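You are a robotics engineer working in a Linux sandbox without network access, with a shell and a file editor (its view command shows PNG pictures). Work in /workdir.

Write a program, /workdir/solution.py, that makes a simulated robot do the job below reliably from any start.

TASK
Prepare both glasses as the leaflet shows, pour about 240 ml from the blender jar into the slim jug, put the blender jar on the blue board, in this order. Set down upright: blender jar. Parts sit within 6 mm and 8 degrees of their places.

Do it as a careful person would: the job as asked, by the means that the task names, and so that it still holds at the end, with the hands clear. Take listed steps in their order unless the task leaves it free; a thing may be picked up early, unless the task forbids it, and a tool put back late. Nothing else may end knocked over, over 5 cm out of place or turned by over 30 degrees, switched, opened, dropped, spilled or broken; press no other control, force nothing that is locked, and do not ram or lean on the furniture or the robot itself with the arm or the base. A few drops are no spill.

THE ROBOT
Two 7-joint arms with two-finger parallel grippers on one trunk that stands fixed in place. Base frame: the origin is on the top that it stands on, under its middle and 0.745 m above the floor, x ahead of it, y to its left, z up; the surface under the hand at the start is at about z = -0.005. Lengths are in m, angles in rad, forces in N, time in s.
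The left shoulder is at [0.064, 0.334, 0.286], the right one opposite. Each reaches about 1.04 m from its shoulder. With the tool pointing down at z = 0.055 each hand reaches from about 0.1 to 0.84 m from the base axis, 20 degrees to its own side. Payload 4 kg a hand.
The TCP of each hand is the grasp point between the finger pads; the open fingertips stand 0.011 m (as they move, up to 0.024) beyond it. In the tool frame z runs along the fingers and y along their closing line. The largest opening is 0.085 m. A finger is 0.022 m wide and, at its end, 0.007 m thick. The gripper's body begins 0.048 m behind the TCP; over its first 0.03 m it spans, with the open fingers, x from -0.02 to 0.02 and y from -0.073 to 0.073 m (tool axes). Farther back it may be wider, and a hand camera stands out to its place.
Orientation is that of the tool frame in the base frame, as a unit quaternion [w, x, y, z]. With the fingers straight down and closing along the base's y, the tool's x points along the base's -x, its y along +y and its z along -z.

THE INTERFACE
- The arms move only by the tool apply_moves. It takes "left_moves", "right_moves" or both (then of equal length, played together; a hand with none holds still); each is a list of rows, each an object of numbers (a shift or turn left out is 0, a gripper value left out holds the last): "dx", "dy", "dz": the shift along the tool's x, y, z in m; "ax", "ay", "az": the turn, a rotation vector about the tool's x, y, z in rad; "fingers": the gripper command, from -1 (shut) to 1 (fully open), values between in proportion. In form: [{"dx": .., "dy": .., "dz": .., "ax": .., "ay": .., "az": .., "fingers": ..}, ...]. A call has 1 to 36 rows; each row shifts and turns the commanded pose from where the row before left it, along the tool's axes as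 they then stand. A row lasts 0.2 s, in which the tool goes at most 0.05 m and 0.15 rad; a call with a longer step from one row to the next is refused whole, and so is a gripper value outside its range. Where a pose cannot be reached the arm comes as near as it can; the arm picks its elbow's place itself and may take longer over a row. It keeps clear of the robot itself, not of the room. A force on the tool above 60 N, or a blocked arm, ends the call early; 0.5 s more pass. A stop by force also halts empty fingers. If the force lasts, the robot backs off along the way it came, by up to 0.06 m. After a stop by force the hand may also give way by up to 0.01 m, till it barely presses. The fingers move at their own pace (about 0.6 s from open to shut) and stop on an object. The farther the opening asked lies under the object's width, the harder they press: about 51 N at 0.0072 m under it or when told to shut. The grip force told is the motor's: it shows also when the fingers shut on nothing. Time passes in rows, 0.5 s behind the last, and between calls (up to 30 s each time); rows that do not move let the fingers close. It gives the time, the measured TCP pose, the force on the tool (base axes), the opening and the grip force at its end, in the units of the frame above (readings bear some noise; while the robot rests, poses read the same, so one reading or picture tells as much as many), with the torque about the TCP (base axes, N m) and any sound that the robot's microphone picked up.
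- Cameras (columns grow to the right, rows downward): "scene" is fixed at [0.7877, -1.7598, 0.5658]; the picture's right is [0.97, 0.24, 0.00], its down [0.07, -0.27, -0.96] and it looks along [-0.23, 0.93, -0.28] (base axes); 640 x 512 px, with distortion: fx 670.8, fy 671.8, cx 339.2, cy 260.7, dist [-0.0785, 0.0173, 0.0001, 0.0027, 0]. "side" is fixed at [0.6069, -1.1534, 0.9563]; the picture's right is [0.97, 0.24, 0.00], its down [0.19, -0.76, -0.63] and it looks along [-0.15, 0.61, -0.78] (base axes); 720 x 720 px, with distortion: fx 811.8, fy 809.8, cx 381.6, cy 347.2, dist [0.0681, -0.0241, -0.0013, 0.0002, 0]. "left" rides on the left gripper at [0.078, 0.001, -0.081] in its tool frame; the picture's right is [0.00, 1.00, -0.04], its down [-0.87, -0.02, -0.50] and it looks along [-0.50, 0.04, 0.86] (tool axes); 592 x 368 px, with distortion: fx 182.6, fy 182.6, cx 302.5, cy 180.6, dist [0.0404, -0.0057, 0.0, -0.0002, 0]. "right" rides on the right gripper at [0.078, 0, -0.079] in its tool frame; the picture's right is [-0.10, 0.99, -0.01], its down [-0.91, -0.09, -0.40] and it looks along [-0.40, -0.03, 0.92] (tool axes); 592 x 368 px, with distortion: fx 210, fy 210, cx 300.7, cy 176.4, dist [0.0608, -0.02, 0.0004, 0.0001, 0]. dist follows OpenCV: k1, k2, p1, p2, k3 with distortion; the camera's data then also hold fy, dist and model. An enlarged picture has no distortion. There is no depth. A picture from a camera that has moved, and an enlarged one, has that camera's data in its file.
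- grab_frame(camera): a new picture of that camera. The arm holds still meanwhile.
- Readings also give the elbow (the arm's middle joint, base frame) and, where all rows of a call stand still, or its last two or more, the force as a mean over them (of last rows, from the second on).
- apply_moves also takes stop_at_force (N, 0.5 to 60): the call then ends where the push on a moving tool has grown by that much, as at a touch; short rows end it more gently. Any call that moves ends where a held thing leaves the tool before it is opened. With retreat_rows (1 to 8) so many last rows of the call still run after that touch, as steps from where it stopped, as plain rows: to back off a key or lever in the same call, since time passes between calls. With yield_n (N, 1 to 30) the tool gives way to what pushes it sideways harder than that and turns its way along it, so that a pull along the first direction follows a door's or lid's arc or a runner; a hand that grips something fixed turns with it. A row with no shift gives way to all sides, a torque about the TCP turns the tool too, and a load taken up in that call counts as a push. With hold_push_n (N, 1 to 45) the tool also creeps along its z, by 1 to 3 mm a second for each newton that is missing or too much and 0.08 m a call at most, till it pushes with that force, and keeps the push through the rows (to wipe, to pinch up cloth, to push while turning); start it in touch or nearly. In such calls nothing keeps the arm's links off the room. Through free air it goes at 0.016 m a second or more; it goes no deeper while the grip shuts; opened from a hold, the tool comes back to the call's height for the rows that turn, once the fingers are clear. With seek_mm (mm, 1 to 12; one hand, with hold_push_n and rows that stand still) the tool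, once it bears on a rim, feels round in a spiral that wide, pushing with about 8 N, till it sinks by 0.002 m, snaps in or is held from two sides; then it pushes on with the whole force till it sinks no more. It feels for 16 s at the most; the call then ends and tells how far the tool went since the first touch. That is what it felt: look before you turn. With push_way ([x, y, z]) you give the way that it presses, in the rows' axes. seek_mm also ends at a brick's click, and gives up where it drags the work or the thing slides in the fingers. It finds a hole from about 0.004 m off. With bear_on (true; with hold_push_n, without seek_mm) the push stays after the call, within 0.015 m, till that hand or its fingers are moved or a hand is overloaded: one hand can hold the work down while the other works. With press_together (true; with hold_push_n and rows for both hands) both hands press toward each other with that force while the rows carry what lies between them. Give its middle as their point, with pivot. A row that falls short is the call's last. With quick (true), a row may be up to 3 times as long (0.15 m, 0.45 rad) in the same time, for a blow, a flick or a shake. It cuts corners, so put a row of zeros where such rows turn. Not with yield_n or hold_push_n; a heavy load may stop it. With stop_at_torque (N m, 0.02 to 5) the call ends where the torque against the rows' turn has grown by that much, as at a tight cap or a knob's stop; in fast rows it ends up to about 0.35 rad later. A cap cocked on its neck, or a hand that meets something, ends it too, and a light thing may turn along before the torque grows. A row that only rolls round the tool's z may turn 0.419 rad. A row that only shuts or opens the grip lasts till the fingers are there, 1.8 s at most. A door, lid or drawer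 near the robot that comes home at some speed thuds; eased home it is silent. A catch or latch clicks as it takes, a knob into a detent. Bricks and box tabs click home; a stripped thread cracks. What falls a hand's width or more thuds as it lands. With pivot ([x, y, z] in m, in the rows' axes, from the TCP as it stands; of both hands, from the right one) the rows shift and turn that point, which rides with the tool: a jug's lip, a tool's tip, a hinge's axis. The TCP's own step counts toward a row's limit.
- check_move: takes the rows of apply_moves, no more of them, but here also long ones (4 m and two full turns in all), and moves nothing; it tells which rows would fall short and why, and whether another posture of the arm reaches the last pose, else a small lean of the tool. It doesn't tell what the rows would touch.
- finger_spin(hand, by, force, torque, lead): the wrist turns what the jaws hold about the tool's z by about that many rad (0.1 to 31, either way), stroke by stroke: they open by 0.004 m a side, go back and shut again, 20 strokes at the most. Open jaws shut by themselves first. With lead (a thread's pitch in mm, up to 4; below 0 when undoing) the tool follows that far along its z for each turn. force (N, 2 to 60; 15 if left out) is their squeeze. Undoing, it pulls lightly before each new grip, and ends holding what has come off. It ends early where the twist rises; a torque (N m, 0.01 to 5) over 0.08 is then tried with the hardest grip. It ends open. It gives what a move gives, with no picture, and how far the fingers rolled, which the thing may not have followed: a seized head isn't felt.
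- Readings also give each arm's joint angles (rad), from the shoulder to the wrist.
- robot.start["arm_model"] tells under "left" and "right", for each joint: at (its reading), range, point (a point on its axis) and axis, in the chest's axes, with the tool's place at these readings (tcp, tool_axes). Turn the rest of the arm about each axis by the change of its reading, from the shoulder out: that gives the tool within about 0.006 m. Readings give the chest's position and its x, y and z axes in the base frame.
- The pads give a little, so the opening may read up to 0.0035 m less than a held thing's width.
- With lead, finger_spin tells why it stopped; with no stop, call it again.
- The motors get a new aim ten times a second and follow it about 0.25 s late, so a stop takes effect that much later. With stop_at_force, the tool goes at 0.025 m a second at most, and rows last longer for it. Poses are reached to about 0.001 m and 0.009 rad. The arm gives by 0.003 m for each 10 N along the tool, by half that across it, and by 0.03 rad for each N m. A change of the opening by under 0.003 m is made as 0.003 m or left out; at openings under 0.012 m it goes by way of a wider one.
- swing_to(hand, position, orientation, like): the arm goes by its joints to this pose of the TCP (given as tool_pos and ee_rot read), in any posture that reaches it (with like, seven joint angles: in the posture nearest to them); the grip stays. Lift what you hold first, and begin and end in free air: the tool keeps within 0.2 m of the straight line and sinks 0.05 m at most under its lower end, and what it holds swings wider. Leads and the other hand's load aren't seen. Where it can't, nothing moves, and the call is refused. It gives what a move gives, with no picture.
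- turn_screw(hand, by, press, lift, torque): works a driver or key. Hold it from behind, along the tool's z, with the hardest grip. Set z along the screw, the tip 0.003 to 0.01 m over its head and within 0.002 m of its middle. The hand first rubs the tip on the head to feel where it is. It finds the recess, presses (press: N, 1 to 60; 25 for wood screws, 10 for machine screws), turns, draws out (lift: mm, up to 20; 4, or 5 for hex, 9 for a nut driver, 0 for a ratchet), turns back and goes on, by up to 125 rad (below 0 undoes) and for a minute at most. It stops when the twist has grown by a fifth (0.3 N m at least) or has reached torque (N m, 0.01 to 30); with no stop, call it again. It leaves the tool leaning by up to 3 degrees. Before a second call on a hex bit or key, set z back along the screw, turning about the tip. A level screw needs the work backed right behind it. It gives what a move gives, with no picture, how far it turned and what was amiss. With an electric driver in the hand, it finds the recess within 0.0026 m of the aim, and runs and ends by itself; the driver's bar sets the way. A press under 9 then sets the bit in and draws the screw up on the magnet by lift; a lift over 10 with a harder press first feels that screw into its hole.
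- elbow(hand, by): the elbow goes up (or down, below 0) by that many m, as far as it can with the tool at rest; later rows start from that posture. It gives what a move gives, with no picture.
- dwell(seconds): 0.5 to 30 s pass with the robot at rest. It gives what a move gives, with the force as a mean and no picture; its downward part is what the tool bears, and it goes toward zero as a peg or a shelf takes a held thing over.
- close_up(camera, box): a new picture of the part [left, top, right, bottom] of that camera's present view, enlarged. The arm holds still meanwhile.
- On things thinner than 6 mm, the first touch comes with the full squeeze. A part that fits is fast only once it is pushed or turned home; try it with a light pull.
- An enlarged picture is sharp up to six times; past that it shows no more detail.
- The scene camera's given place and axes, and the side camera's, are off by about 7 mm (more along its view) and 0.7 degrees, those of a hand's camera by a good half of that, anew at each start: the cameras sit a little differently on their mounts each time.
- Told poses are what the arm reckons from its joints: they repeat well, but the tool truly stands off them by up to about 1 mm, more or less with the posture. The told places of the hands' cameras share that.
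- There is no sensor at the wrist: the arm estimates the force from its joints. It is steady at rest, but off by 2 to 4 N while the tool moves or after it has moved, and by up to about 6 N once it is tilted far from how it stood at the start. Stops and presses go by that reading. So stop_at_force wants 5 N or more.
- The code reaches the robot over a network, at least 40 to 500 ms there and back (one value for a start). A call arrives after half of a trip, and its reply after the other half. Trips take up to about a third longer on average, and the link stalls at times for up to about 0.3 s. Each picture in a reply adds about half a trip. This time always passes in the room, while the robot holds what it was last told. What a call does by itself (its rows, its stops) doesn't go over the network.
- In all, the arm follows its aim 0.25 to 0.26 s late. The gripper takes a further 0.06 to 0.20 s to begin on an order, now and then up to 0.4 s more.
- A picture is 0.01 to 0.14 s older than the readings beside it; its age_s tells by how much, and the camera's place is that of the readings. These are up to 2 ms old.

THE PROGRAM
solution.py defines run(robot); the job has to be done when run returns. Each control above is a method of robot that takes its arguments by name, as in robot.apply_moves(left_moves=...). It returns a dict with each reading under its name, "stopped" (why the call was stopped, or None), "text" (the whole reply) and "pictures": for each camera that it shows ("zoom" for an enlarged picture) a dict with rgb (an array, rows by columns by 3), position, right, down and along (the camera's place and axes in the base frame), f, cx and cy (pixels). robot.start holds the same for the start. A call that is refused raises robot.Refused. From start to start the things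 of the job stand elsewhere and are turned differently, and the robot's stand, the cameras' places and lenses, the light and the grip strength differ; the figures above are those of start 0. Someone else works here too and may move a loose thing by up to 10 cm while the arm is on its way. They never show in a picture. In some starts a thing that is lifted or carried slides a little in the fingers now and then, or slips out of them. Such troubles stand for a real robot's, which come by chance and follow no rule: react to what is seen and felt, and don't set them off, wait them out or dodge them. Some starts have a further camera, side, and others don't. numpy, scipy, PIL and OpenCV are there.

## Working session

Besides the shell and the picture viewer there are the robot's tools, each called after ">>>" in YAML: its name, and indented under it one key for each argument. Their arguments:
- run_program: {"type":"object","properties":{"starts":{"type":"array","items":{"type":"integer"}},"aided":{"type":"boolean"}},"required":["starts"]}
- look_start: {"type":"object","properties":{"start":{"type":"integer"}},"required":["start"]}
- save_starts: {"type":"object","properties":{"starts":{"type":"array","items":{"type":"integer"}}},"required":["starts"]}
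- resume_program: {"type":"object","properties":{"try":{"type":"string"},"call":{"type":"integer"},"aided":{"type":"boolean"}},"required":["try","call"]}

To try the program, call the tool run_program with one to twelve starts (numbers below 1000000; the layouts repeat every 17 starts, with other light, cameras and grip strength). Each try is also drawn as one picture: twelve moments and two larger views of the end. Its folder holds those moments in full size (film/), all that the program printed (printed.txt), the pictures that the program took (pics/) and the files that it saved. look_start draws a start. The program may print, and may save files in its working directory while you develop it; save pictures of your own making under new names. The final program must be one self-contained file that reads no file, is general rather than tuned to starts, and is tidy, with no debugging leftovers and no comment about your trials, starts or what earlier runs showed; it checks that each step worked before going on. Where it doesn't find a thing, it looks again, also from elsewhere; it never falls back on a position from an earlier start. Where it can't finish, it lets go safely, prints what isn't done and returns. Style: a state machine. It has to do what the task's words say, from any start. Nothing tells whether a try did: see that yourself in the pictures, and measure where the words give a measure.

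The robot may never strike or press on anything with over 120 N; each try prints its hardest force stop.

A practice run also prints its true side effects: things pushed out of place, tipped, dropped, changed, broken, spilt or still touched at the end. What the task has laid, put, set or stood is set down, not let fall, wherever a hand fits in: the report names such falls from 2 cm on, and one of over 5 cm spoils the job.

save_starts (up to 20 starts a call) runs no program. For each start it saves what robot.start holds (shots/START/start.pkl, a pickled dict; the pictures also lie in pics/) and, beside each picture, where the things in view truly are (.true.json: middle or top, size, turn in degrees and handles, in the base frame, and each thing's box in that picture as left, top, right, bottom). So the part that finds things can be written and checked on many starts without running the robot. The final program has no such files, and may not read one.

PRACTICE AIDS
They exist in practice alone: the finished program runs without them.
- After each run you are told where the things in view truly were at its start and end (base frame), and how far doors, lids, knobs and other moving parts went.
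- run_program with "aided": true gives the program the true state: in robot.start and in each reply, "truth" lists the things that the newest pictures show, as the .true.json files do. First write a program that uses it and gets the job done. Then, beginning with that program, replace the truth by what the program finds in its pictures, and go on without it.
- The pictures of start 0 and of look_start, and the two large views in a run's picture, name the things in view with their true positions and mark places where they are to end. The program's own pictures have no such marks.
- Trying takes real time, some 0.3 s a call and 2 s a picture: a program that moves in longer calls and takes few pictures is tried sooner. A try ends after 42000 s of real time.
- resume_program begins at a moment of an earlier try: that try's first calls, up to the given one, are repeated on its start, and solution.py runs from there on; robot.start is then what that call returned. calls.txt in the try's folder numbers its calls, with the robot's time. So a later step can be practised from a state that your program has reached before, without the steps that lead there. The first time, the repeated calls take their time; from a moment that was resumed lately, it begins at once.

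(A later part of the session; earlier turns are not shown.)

```bash
cd /workdir && cat src/h_bench.py
```

```text
# ---------------------------------------------------------------- the bench

# The camera's places over the board (x, y, height), each with the hand's swivel and tilt in degrees.
VIEWPOINTS = [((0.0, 0.0, 0.4), -17, 17), ((-0.17, 0.0, 0.34), -110, 25), ((0.12, -0.1, 0.32), -105, 0),
              ((0.03, -0.14, 0.33), -60, 42), ((0.2, 0.02, 0.33), -30, 40), ((0.12, 0.04, 0.34), 65, 15),
              ((-0.1, -0.08, 0.32), 90, 45), ((-0.03, -0.03, 0.31), 25, -5)]
CRUISE, LOOK_HEIGHT = 0.19, 0.29


class Bench:
    """Keeps track of where the things are, and looks for them."""

    def __init__(self, arm, eye, board):
        self.arm, self.eye, self.board = arm, eye, board
        self.stand = None
        self.loose = {}
        self.placed = set()
        self.surveys = 0

    def things(self):
        loose = [(kind, pose) for kind, poses in self.loose.items() for pose in poses[:self.missing(kind)]]
        return loose + [(kind, chain(self.stand, on_stand(kind, side))) for kind, side in self.placed]

    def missing(self, kind):
        return kind.count - sum((kind, side) in self.placed for side in (0, 1))

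    def space(self):
        return Space(self.arm, self.board, self.things())

    def go(self, pose, width):
        """Bring the empty hand to this pose, over the tops of the things."""
        arm, height = self.arm, self.board.p[2] + CRUISE
        start, goal = (shifted(end, max(height - end.p[2], 0) * UP) for end in (arm.aim, pose))
        middle = self.eye.stance(self.board.p + (LOOK_HEIGHT + 0.01) * UP, 0, 0)
        straight = arm.ease(arm.way(start, goal)) > min(arm.ease([start, goal]), 0.1) - 0.15
        arm.move(start, *([] if straight else [middle]), goal, pose, width=width, rest=3)

    def look_from(self, point, target):
        """Bring the camera to the point, so that it has the target in sight and clear of the fingers."""
        space, plans = self.space(), []
        for swivel, tilt in product(range(-90, 91, 30), range(4, 45, 8)):
            pose = self.eye.stance(point, swivel, tilt)
            right, down, _ = unit(target - point) @ chain(pose, self.eye.place).R
            askance = 0.1 * right ** 2 + 0.6 * (down + 0.06) ** 2
            plans.append(Plan(space.strain([pose], hand_balls(WIDEST)) + 0.0005 * abs(swivel) + askance, pose))
        self.go(easiest(plans).choice, WIDEST)
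        self.arm.raise_elbow()

    def look_at(self, kind, guess, aside=0.0):
        """A close picture from above the guess, and the thing's pose in it (None if it isn't there)."""
        self.look_from(at_height(guess.p + aside, self.board.p[2] + LOOK_HEIGHT), guess.p)
        view = self.eye.picture_of(kind, guess, 0.022)
        pose, score = fit(kind, view, guess, 0.02)
        if kind is STAND and score > kind.sure:
            pose = self.note_stand(pose)
        return view, pose if score > kind.sure else None

    def note_stand(self, pose):
        self.stand = pose if pose.R[:, 0] @ self.board.R[:, 0] > 0 else spun(pose, np.pi)
        self.loose[STAND] = [self.stand]
        return self.stand

    def raise_board(self, by):
        self.board, self.stand = shifted(self.board, by * UP), shifted(self.stand, by * UP)
        self.loose = {kind: [shifted(pose, by * UP) for pose in poses] for kind, poses in self.loose.items()}

    def survey(self):
        """Picture the board from all round, each time from other places, and note the likely places of all things."""
        views, aside = [], 0.025 * min(self.surveys, 1) * toward(2.4 * self.surveys)
        for place, swivel, tilt in VIEWPOINTS:
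            self.go(self.eye.stance(self.board.p + self.board.R @ place + aside, swivel, tilt), WIDEST)
            views.append(self.eye.picture())
        self.surveys += 1
        if self.eye.mount is STILL:
            self.eye.mount = camera_mount(views, self.board)
            for view in views:
                view.pose = chain(view.told, self.eye.mount)
        self.board = scan(fixed({0.0: [oblong(*BOARD_HALF)]}), views, self.board, 0.1, 0.003, rad(np.arange(-6, 6.1, 0.5)))[0].pose
        self.loose = {}
        self.note_stand(scan(STAND.shape, views, self.board, 0.4, 0.002, telling_turns(STAND, rad(4)))[0].pose)
        if self.surveys == 1:
            self.raise_board(sweep(lambda z: scan(STAND.shape, views, shifted(self.stand, z * UP), 0.008, 0.001)[0].score,
                                   np.arange(-0.021, 0.022, 0.003))[0])
        for kind in (JAR, SAUCER, DISH, GLASS, JUG, LIME, ICE):
            self.loose[kind] = self.likely_places(kind, views)[:self.missing(kind) + 2 * (self.surveys > 1)]

    def likely_places(self, kind, views):
        frame = shifted(self.board, kind.rest * UP)
        if kind is LIME:
            matches = green_spots(views, frame, 16)
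        else:
            matches = scan(kind.shape, views, frame, 0.42, 0.002, telling_turns(kind, rad(15)), 16)
        matches.sort(key=lambda match: -match.score * (1 if inside(self.board, match.pose.p, 0) else 0.2))
        taken = [pose.p for other, pose in self.things() if other not in (STAND, DISH)]
        places = [pose for pose, _ in matches if all(apart(pose.p, point) > 0.03 for point in taken)]
        if kind is ICE:
            return [Pose(at_height(post, frame.p[2]), frame.R) for post in placed_at(self.loose[DISH][0], DISH.posts)] + places
        return places

    def locate(self, kind):
        """The exact pose of a loose thing of this kind; of two, the one nearer to the robot."""
        for attempt in range(3):
            if attempt:
                self.survey()
            places, count = self.loose[kind], self.missing(kind)
            places[:count] = sorted(places[:count], key=lambda pose: apart(pose.p, self.arm.shoulder))
            while places:
                _, pose = self.look_at(kind, places[0])
                if pose and apart(pose.p, places[0].p) > 0.012:
                    _, pose = self.look_at(kind, pose)
                if pose:
                    places[0] = pose
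                    return pose
                del places[0]
        raise Trouble(f"no {kind.name} is found")

    def seat(self, kind, side, aside=0.0):
        """Look at what bears this part. Returns the picture and the pose that the part is to have."""
        bearer = {SAUCER: STAND, GLASS: SAUCER}.get(kind, GLASS)
        expected = self.stand if bearer is STAND else chain(self.stand, on_stand(bearer, side))
        view, pose = self.look_at(bearer, expected, aside)
        if pose is None:
            self.survey()
            raise Trouble(f"the {bearer.name} is not where it was")
        goal = chain(self.stand, on_stand(kind, side))
        return view, goal if bearer is STAND else shifted(goal, pose.p - expected.p)

    def juice(self, kind):
        """How high the juice stands in the jar or the jug, from two slanting looks into it."""
        pose, sights = self.locate(kind), []
        for angle in rad([-40, -170]):
            self.look_from(pose.p + self.board.R @ toward(angle) * 0.075 + 0.31 * UP, pose.p + 0.1 * UP)
            view = self.eye.picture_of(kind, pose, 0.008)
            sights.append((view, fit(kind, view, pose, 0.006).pose))
        level, score = juice_level(BORES[kind], sights)
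        return level
```

```bash
cd /workdir && cat src/i_job.py src/x_spy.py
```

```text
# ---------------------------------------------------------------- the job

Load = namedtuple("Load", "kind hold source")
MOST_TROUBLES, MOST_TRIES = 10, 4


def misfit(kind, pose, goal):
    """How much of the allowed 6 mm and 8 degrees the part uses up."""
    askew = abs(wrap(bearing((goal.R.T @ pose.R)[:, 0]), kind.period)) if kind.period else 0.0
    return max(apart(pose.p, goal.p) / 0.006, askew / rad(8))


class Job:
    """The state machine. A state is a method that returns the next state; a Trouble leads to `recover`."""

    def __init__(self, robot):
        self.robot = robot
        self.arm = Arm(robot)
        self.eye = Eye(robot, self.arm)
        self.bench = self.goal = self.load = self.pour_plan = self.jar_level = None
        self.steps = [(kind, side) for kind in (SAUCER, GLASS, ICE, LIME, ICE) for side in (0, 1)]
        self.tries = Counter()
        self.height_known = False
        self.poured_ml = 0.0
        self.faults = []

    def run(self):
        state = self.survey
        while state:
            try:
                state = state()
            except (Trouble, self.robot.Refused) as trouble:
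                print(f"{state.__name__}: {trouble}")
                self.tries["recover"] += 1
                state = self.recover if self.tries["recover"] <= MOST_TROUBLES + 2 else self.report

    # ------------------------------------------------------------ states: getting ready

    def survey(self):
        """Find the board and all that is on it."""
        if self.tries["recover"]:
            views = [View(self.robot.grab_frame(camera="scene")["pictures"]["scene"]), self.eye.picture()]
        else:
            views = [View(self.robot.start["pictures"][camera]) for camera in ("scene", "right")]
        self.bench = Bench(self.arm, self.eye, blue_board(views))
        self.arm.swing(self.overhead())
        self.bench.survey()
        return self.touch

    def touch(self):
        """Feel the height of the stand, which the pictures give only to a few millimetres."""
        seat = chain(self.bench.locate(STAND), on_stand(SAUCER, 1)).p
        tool = Pose(seat + fingertip(0) * UP, yawed(self.arm.home_heading(seat)) @ FINGERS_DOWN)
        self.bench.go(backed(tool, 0.015), 0.0)
        self.arm.feel(backed(tool, -0.008), 5, 0.0015)
        error = self.arm.pose.p[2] - tool.p[2]
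        self.arm.move(backed(tool, 0.02))
        if abs(error) > 0.005:
            raise Trouble("the stand is not felt where it is seen")
        self.bench.raise_board(error)
        self.height_known = True
        return self.inspect

    # ------------------------------------------------------------ states: the glasses

    def inspect(self):
        """Look at the place of the part whose turn it is, and choose what to do about it."""
        if not self.steps:
            return self.gauge
        bench, step = self.bench, self.steps[0]
        kind, side = step
        if step not in bench.placed:
            _, self.goal = bench.seat(kind, side)
            return self.fetch
        for aside in (0.0, 0.03 * bench.stand.R @ on_stand(kind, side).R[:, 0]):
            view, self.goal = bench.seat(kind, side, aside)
            pose, score = fit(kind, view, self.goal, 0.018)
            if score > kind.sure:
                break
        else:
            bench.placed.remove(step)
            raise Trouble(f"the {kind.name} has not stayed in its place")
        off = misfit(kind, pose, self.goal)
        if off > 0.55 + 0.1 * self.tries[step] and self.tries[step] < MOST_TRIES:
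            self.tries[step] += 1
            if kind is ICE:
                return self.rock
            bench.placed.remove(step)
            return self.take_part(pose)
        if off > 1:
            self.faults.append(f"the {kind.name} of glass {side + 1} is off its place")
        self.tries[step] += 1
        del self.steps[0]
        return self.inspect

    def fetch(self):
        """Find the next part and pick it up."""
        kind, _ = self.steps[0]
        self.bench.locate(kind)
        return self.take_part(self.bench.loose[kind].pop(0))

    def place(self):
        """Carry the part to its place and leave it there."""
        kind, hold, source = self.load
        self.carry(source, self.goal)
        if kind is LIME:
            self.slot_in(self.goal)
        else:
            self.lower(self.goal)
        self.bench.placed.add(self.steps[0])
        self.release(slim=kind is ICE)
        return self.inspect

    def rock(self):
        """Lift the glass a little and tip it in short nudges till the ice has slid to the middle."""
        bench, arm, (_, side) = self.bench, self.arm, self.steps[0]
        glass, space = shifted(self.goal, -ICE.rest * UP), bench.space()
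        glass = easiest(Plan(space.grasp(GLASS, spun(glass, angle), ROCKING_HOLD), spun(glass, angle))
                        for angle in look_alike_turns(GLASS)).choice
        self.grasp(GLASS, ROCKING_HOLD, glass)
        glass, tip, nudge = shifted(glass, 0.008 * UP), rad(2.4), None
        arm.move(chain(glass, ROCKING_HOLD), step=0.003, rest=2)
        middle = Pose(glass.p + ICE.rest * UP, self.goal.R)
        for _ in range(20):
            ice, score = fit(ICE, self.eye.picture_of(ICE, middle, 0.018), middle, 0.016)
            askew, wanted = bearing((middle.R.T @ ice.R)[:, 0]), middle.p - ice.p
            if score < ICE.sure or misfit(ICE, ice, middle) < 0.4:
                break
            if abs(askew) > rad(3.2):
                glass, nudge = spun(glass, -np.clip(askew, -0.2, 0.2)), None
                arm.move(chain(glass, ROCKING_HOLD), swing=0.03, rest=2)
                continue
            if nudge is not None:
                slid = (nudge - wanted) @ unit(nudge)
                tip = min(tip + rad(np.interp(slid, [0.0004, 0.0015, 0.003, 0.006], [0.4, 0.05, 0.0, -0.3])), rad(6))
            nudge, tilt = wanted, turn(np.cross(UP, unit(wanted)) * tip)
            tipped = Pose(middle.p + tilt @ (glass.p - middle.p), tilt @ glass.R)
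            arm.move(chain(tipped, ROCKING_HOLD), chain(glass, ROCKING_HOLD), rest=1)
        glass = Pose(chain(bench.stand, on_stand(GLASS, side)).p, glass.R)
        arm.move(chain(shifted(glass, 0.008 * UP), ROCKING_HOLD), step=0.001)
        self.lower(glass)
        self.release()
        return self.inspect

    # ------------------------------------------------------------ states: the juice

    def gauge(self):
        """Measure the juice, and pour if the jug lacks some."""
        self.jar_level = self.bench.juice(JAR)
        if self.tries["pour"]:
            self.poured_ml = millilitres(BORES[JUG], self.bench.juice(JUG))
        lacking = min(WANTED_ML - self.poured_ml, millilitres(BORES[JAR], self.jar_level))
        return self.take_jar if lacking > CLOSE_ENOUGH_ML and self.tries["pour"] < 3 else self.withdraw

    def take_jar(self):
        """Take the jar by its handle. If the hold for pouring can't be reached, turn the jar first."""
        bench = self.bench
        jug, jar = bench.locate(JUG), bench.locate(JAR)
        bench.loose[JAR] = []
        space = bench.space()
        if space.grasp(JAR, jar, POURING_HOLD) < 0.3 * (1 + self.tries["turn"]):
            self.pour_plan = space.pour(jug)
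            self.grasp(JAR, POURING_HOLD, jar)
            return self.aim_jar
        holds = shortlist((Plan(space.grasp(JAR, jar, hold), hold) for hold in TURNING_HOLDS), 3)
        places = [space.standing_place(jar, hold, False, lambda pose: 2 * space.grasp(JAR, pose, POURING_HOLD))
                  for _, hold in holds]
        hold, self.goal = easiest(Plan(a.strain + b.strain, (a.choice, b.choice)) for a, b in zip(holds, places)).choice
        self.grasp(JAR, hold, jar)
        return self.turn_jar

    def turn_jar(self):
        """Slide the full jar round on the board; a plain pinch would not keep it level in the air."""
        _, hold, jar = self.load
        self.tries["turn"] += 1
        self.arm.move(*self.bench.space().route(JAR, hold, jar, self.goal, lifted=False).choice, step=0.008, swing=0.09)
        self.bench.loose[JAR] = [self.goal]
        self.release()
        return self.take_jar

    def aim_jar(self):
        """Carry the jar to the jug, and see how it now sits in the fingers and whether the jug is still there."""
        upright, jug = self.pour_plan[2][0], self.bench.loose[JUG][0]
        self.carry(self.load.source, shifted(upright, -GRIPS[JAR].lead * UP))
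        view = self.eye.picture(mask_fingers=False)
        jar, mouth = jar_in_hand(view, upright, self.jar_level), scan(fixed(JUG_MOUTH), [view], jug, 0.012, 0.001)[0]
        if jar.score < 0.9:
            raise Trouble("the jar does not sit in the fingers as it should")
        self.load = self.load._replace(hold=chain(inverse(jar.pose), self.arm.pose))
        if mouth.score < 0.3 or apart(mouth.pose.p, jug.p) > 0.007:
            raise Trouble("the jug is not where it was")
        return self.pour

    def pour(self):
        """Tilt the jar over the jug as far as the lacking juice asks, and right it again."""
        (side, skew, approach), jug = self.pour_plan, self.bench.loose[JUG][0]

        def tools(tilts):
            return [chain(pouring(jug, side, skew, tilt), self.load.hold) for tilt in tilts]

        tilts = pour_tilts(millilitres(BORES[JAR], self.jar_level), WANTED_ML - self.poured_ml)
        approach = [chain(jar, self.load.hold) for jar in approach]
        self.arm.move(*approach, *tools(np.linspace(READY_TILT, tilts[0], 5)[1:]), step=0.01, swing=0.07)
        self.tries["pour"] += 1
        stopped = self.arm.follow(tools(tilts[1:]), rest=4)
        self.arm.move(*tools(np.linspace(tilts[-1], READY_TILT, 9)[1:-1]), *approach[::-1], step=0.025)
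        return self.park

    def park(self):
        """Stand the jar on the board."""
        jar = chain(self.arm.aim, inverse(self.load.hold))
        self.stand_jar(jar, self.bench.space().standing_place(jar, self.load.hold).choice)
        return self.gauge

    # ------------------------------------------------------------ states: ending

    def recover(self):
        """Put back what is held, and go on from a fresh look while tries are left."""
        if self.load and self.holding():
            kind, hold, source = self.load
            self.carry(Pose(chain(self.arm.aim, inverse(hold)).p, yawed(bearing((self.arm.aim.R @ hold.R.T)[:, 0]))), source)
            self.lower(source)
            self.release()
        self.load = None
        if self.tries["recover"] >= MOST_TROUBLES:
            return self.withdraw
        if self.bench:
            self.arm.move(shifted(self.arm.aim, max(self.bench.board.p[2] + CRUISE - self.arm.aim.p[2], 0) * UP))
            self.arm.swing(self.overhead())
        return self.inspect if self.height_known else self.survey

    def withdraw(self):
        if self.bench:
            self.bench.go(self.overhead(), WIDEST)
        return self.report

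    def report(self):
        undone = self.faults + [f"the {kind.name} of glass {side + 1}" for kind, side in dict.fromkeys(self.steps)]
        if abs(self.poured_ml - WANTED_ML) > CLOSE_ENOUGH_ML:
            undone.append(f"{WANTED_ML} ml in the jug ({self.poured_ml:.0f} ml are poured)")
        print("Not done: " + "; ".join(undone) if undone else f"Done; the jug holds about {self.poured_ml:.0f} ml.")

    # ------------------------------------------------------------ handling

    def overhead(self):
        place, swivel, tilt = VIEWPOINTS[0]
        return self.eye.stance(self.bench.board.p + place, swivel, tilt)

    def take_part(self, source):
        kind, _ = self.steps[0]
        goal = chain(self.goal, ICE_RELEASE) if kind is ICE else self.goal
        hold, source, self.goal = self.bench.space().transfer(kind, source, goal).choice
        self.grasp(kind, hold, source)
        return self.place

    def holding(self):
        grip = GRIPS[self.load.kind]
        return abs(self.arm.width - grip.width) < (grip.width - grip.ask) / 2 + 0.0005

    def grasp(self, kind, hold, pose):
        arm, grip, tool = self.arm, GRIPS[kind], chain(pose, hold)
        self.bench.go(backed(tool, grip.lead + 0.01), grip.open)
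        self.eye.picture_of(kind, pose)
        short = arm.feel(tool, 8)
        if short > 0.0005:
            arm.move(backed(arm.aim, 0.002))
        self.load = Load(kind, hold, pose)
        if short < 0.005:
            arm.jaws(grip.ask)
        if not self.holding():
            self.release()
            raise Trouble(f"the {kind.name} is not in the fingers")

    def carry(self, start, goal):
        kind, hold, _ = self.load
        step, swing = (0.01, 0.07) if kind is JAR else (0.03, 0.14)
        route = self.bench.space().route(kind, hold, start, goal).choice
        self.arm.move(route[0], step=0.008, swing=swing)
        self.arm.move(*route[1:], chain(shifted(goal, GRIPS[kind].lead * UP), hold), step=step, swing=swing, rest=1)
        if not self.holding():
            raise Trouble(f"the {kind.name} has slipped out")

    def lower(self, goal):
        """Lower the load till it is borne; the jar so firmly that it stands flat."""
        force = 16 if self.load.kind is JAR else 6
        if self.arm.feel(shifted(chain(goal, self.load.hold), -0.003 * UP), force, 0.002) > 0.028:
            raise Trouble(f"something is in the way of the {self.load.kind.name}")

    def stand_jar(self, start, goal):
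        self.carry(start, goal)
        self.lower(goal)
        self.bench.loose[JAR] = [goal]
        self.release()

    def slot_in(self, goal):
        """Feel along the lime wheel for its cut, and push that down over the rim."""
        for aside in (0.0, 0.0025, -0.0025, 0.005, -0.005, 0.0075, -0.0075):
            tool = chain(shifted(goal, aside * goal.R[:, 0] - 0.001 * UP), self.load.hold)
            self.arm.move(Pose(at_height(tool.p, self.arm.aim.p[2]), tool.R))
            if self.arm.feel(tool, 5, 0.0015) < 0.016:
                return
            self.arm.move(shifted(self.arm.aim, 0.006 * UP))
        raise Trouble("the lime wheel does not go over the rim")

    def release(self, slim=False):
        """Open the fingers and draw them out; slim: narrowed again, to pass a glass's rim."""
        grip, self.load = GRIPS[self.load.kind], None
        self.arm.jaws(grip.release)
        if slim:
            self.arm.jaws(grip.ask)
        self.arm.move(backed(self.arm.aim, grip.lead + 0.01), step=0.012)

import pickle as _pickle, time as _time
np.set_printoptions(suppress=True,precision=4,linewidth=200)
class Spy:
    """dev wrapper: logs truth with each picture and reports unexplained moves"""
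    def __init__(s,robot):
        s.r=robot; s.start=robot.start; s.Refused=robot.Refused; s.log=[]; s.tag=''; s.T=[]; s.t=0; s.p=np.zeros(3); s.n=0; s.last=robot.start; s.job=None; s.note(robot.start)
    def note(s,r):
        if 'time' in r: s.t=r['time']; s.p=np.array(r.get('right_tool_pos',s.p)); s.last=r if 'right_tool_pos' in r else s.last
        new=[t for t in r.get('truth',[]) if 'size' in t]
        for name in set(t['name'] for t in new):
            A=[t for t in s.T if t['name']==name]; B=[t for t in new if t['name']==name]
            pairs=sorted((np.linalg.norm(np.subtract(a['centre'],b['centre'])),i,j) for i,a in enumerate(A) for j,b in enumerate(B))
            ua=set();ub=set()
            for d,i,j in pairs:
                if i in ua or j in ub or (d>0.01 and ('sweet' in name or len(A)<len(B))): continue
                ua.add(i);ub.add(j)
                if d>0.008 and np.linalg.norm(s.p-B[j]['centre'])>0.11: print('!!MOVED',s.n,s.t,name,A[i]['centre'],A[i]['yaw'],'->',B[j]['centre'],B[j]['yaw'],B[j]['tilt'],'hand',s.p)
                A[i].update(B[j])
            s.T+=[dict(b) for j,b in enumerate(B) if j not in ub]
    def __getattr__(s,name):
        def call(**kw):
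            r=getattr(s.r,name)(**kw); s.n+=1; s.note(r)
            if r['stopped'] and 'as much as was asked' not in r['stopped']: print('!!STOP',s.n,s.t,r['stopped'][:110])
            for l in r['text'].split('\n'):
                if 'sound' in l or 'heard' in l or 'thud' in l: print('!!SOUND',s.n,s.t,l)
            if r['pictures']: s.log.append(dict(tag=s.tag,n=s.n,kw=kw,truth=[dict(t) for t in s.T],pos=s.last['right_tool_pos'],rot=s.last['right_ee_rot'],width=s.last['right_gripper_width'],joints=s.last['right_joint angles'],mount=tuple(s.job.eye.mount),guess=getattr(s.job,'_guess',None),hold=s.job.load and tuple(s.job.load.hold)))
            return r
        return call
    def pose(s,kind,p):
        nm={'stand':'teak','glass':'juice glass','ice dish':'dish'}.get(kind.name,kind.name)
        t=min([t for t in s.T if nm in t['name']],key=lambda t:np.linalg.norm(t['centre']-p),default=None)
        if t is None: return None
        a=rad(t['yaw']); c=np.array(t['centre'])-{'blender jar':0.0205,'slim jug':0.0195}.get(t['name'],0)*toward(a)
        return Pose(c-(0 if kind.rest else t['size'][2]/2)*UP,yawed(a)),t['tilt']
    def err(s,kind,pose):
        q=s.pose(kind,pose.p)
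        if q is None: return ''
        return 'true%s y%.0f t%s'%(((q[0].p-pose.p)@pose.R*1000).round(1),np.degrees(wrap(bearing((pose.R.T@q[0].R)[:,0]),kind.period or 1e-6)),q[1])
    def dump(s): _pickle.dump(s.log,open('log.pkl','wb'))

def _hook(owner,name,before=None,after=None):
    get=(lambda:owner[name]) if isinstance(owner,dict) else (lambda:getattr(owner,name)); f=get()
    def g(*a,**k):
        if before: before(*a,**k)
        r=f(*a,**k)
        if after: after(r,*a,**k)
        return r
    g.__name__=name
    owner.__setitem__(name,g) if isinstance(owner,dict) else setattr(owner,name,g)
def _hn(h): return 'b%.0f s%.0f f%d'%(np.degrees(np.arccos(-h.R[2,2]))*np.sign(-h.R[0,2]),np.degrees(wrap(bearing(h.R[:,1])-np.pi/2,np.pi)),h.R[1,1]<0)
def run(robot):
    spy=Spy(robot); globals().get('prepare',id)(spy); job=spy.job=Job(spy); P=lambda *a:print('  ',spy.n,*a)
    for nm in ('survey','touch','fetch','place','rock','gauge','take_jar','turn_jar','aim_jar','pour','park','recover','withdraw'):
        if hasattr(Job,nm): _hook(Job,nm,lambda j,nm=nm:(setattr(spy,'tag',nm),print(nm.upper(),spy.n,'t%.0f'%spy.t,j.steps[0][0].name+str(j.steps[0][1]) if j.steps else '')))
    _hook(Job,'inspect',lambda j:setattr(spy,'tag','inspect'))
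    _hook(Eye,'picture_of',lambda e,kind,pose,*a,**k:setattr(job,'_guess',(kind.name,*pose)),lambda *a,**k:setattr(job,'_guess',None))
    _hook(globals(),'fit',after=lambda r,kind,view,guess,reach:P('fit',kind.name,'%.2f'%r.score,((r.pose.p-guess.p)@guess.R*1000).round(1)[:2],'%.0f'%np.degrees(wrap(bearing((guess.R.T@r.pose.R)[:,0]),kind.period or 1e-6)),spy.err(kind,r.pose)))
    _hook(globals(),'juice_level',after=lambda r,b,*a:P('level',np.array(r),'%.0f ml'%millilitres(b,r[0])))
    _hook(globals(),'jar_in_hand',after=lambda r,v,g,l:P('inhand %.2f sag %.1f'%(r.score,np.degrees(np.arcsin(r.pose.R[2,0]))),((r.pose.p-g.p)@g.R*1000).round(1),[(t['tilt'],((t['centre']-r.pose.p-r.pose.R@[0.0205,0,0.057])@g.R*1000).round(1)) for t in spy.T if 'blender' in t['name']]))
    _hook(globals(),'scan',after=lambda r,sh,v,g,*a:sh(UP) is JUG_MOUTH and P('mouth %.2f'%r[0].score,((r[0].pose.p-g.p)*1000).round(1)))
    _hook(globals(),'pour_tilts',after=lambda r,*a:P('tilts',np.round(a),np.degrees(r).round(1)))
    _hook(Space,'pour',after=lambda r,s,j:P('side %.0f skew %.0f upright strain %.2f'%(np.degrees(wrap(r[0]-bearing(s.board.R[:,0]))),np.degrees(r[1]),s.holding_jar(r[2],j.p))))
    _hook(Bench,'raise_board',after=lambda r,b,by:P('z0 %.4f by %.4f'%(b.board.p[2],by),[t['foot_top_z'][1] for t in spy.T if 'board' in t['name']]))
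    _hook(Bench,'survey',after=lambda r,b:P('survey',*['%s:%.0f'%(k.name,1000*apart(spy.pose(k,p.p)[0].p,p.p)) for k,p in b.things() if spy.pose(k,p.p)]))
    def held(tag):
        def f(r,j,*a,**k):
            if j.load: P(tag,_hn(j.load.hold),'w',j.arm.width,j.arm.squeeze,'F',j.arm.force,spy.err(j.load.kind,chain(j.arm.pose,inverse(j.load.hold))),'j3 %.1f'%spy.last['right_joint angles'][2])
        return f
    for nm in ('grasp','carry','lower','slot_in','pour'): _hook(Job,nm,after=held(nm))
    _hook(Arm,'feel',after=lambda r,a,*x,**k:r>0.0005 and P('short %.1f'%(r*1000)))
    _hook(Space,'transfer',after=lambda r,*a:P('strain %.2f'%r.strain))
    if 'tweak' in globals(): tweak(spy,job)
    try: job.run()
    finally:
        if spy.T and job.bench and job.bench.stand:
            st=spy.pose(STAND,job.bench.stand.p)[0]
            for k in (SAUCER,GLASS,ICE,LIME): print('END',k.name,*[spy.err(k,chain(st,on_stand(k,i))) for i in (0,1)])
        print('FIN',spy.n,spy.t,_time.process_time()); spy.dump(); print(' '*2600)
```

View /workdir/start0/pics/000_side.png

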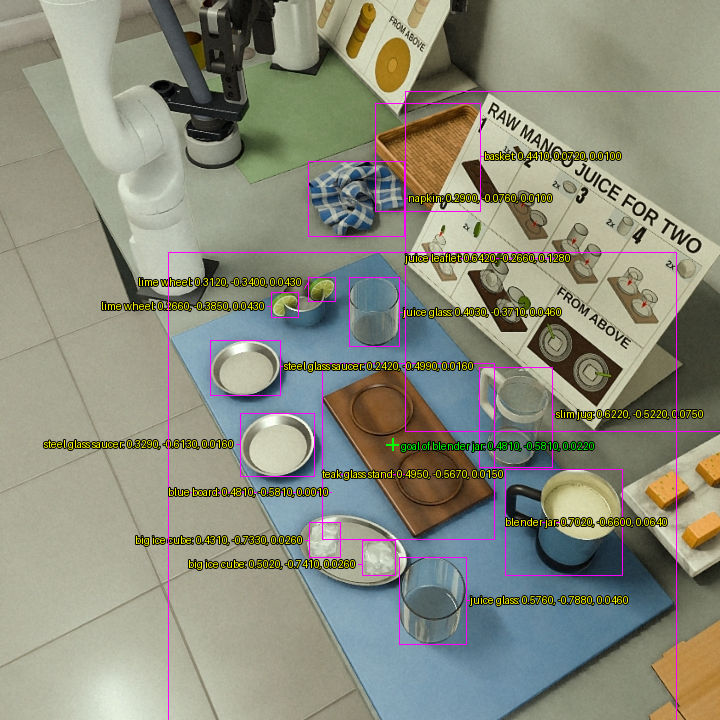

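```bash
cd /workdir; cat brief.sh; ls runs | tail -12; ls runs/023_start22 runs/023_start22/film
```

```text
#!/bin/sh
for r in "$@"; do echo "== $r"; grep -E '^(!!|END|FIN|Not|Done|Trace|[a-z_]+: |[A-Za-z]+Error)' $r/printed.txt | cut -c1-170 | head -${N:-14}; done
018_start13
018_start22
018_start3
018_start7
019_start3
020_start13
020_start22
020_start3
021_start13
021_start22
022_start22
023_start22
runs/023_start22:
calls.txt
film
film.png
log.pkl
pics
printed.txt
solution.py

runs/023_start22/film:
00_0s.png
01_14s.png
02_40s.png
03_61s.png
04_77s.png
05_89s.png
06_110s.png
07_130s.png
08_142s.png
09_165s.png
10_200s.png
11_220s.png
```

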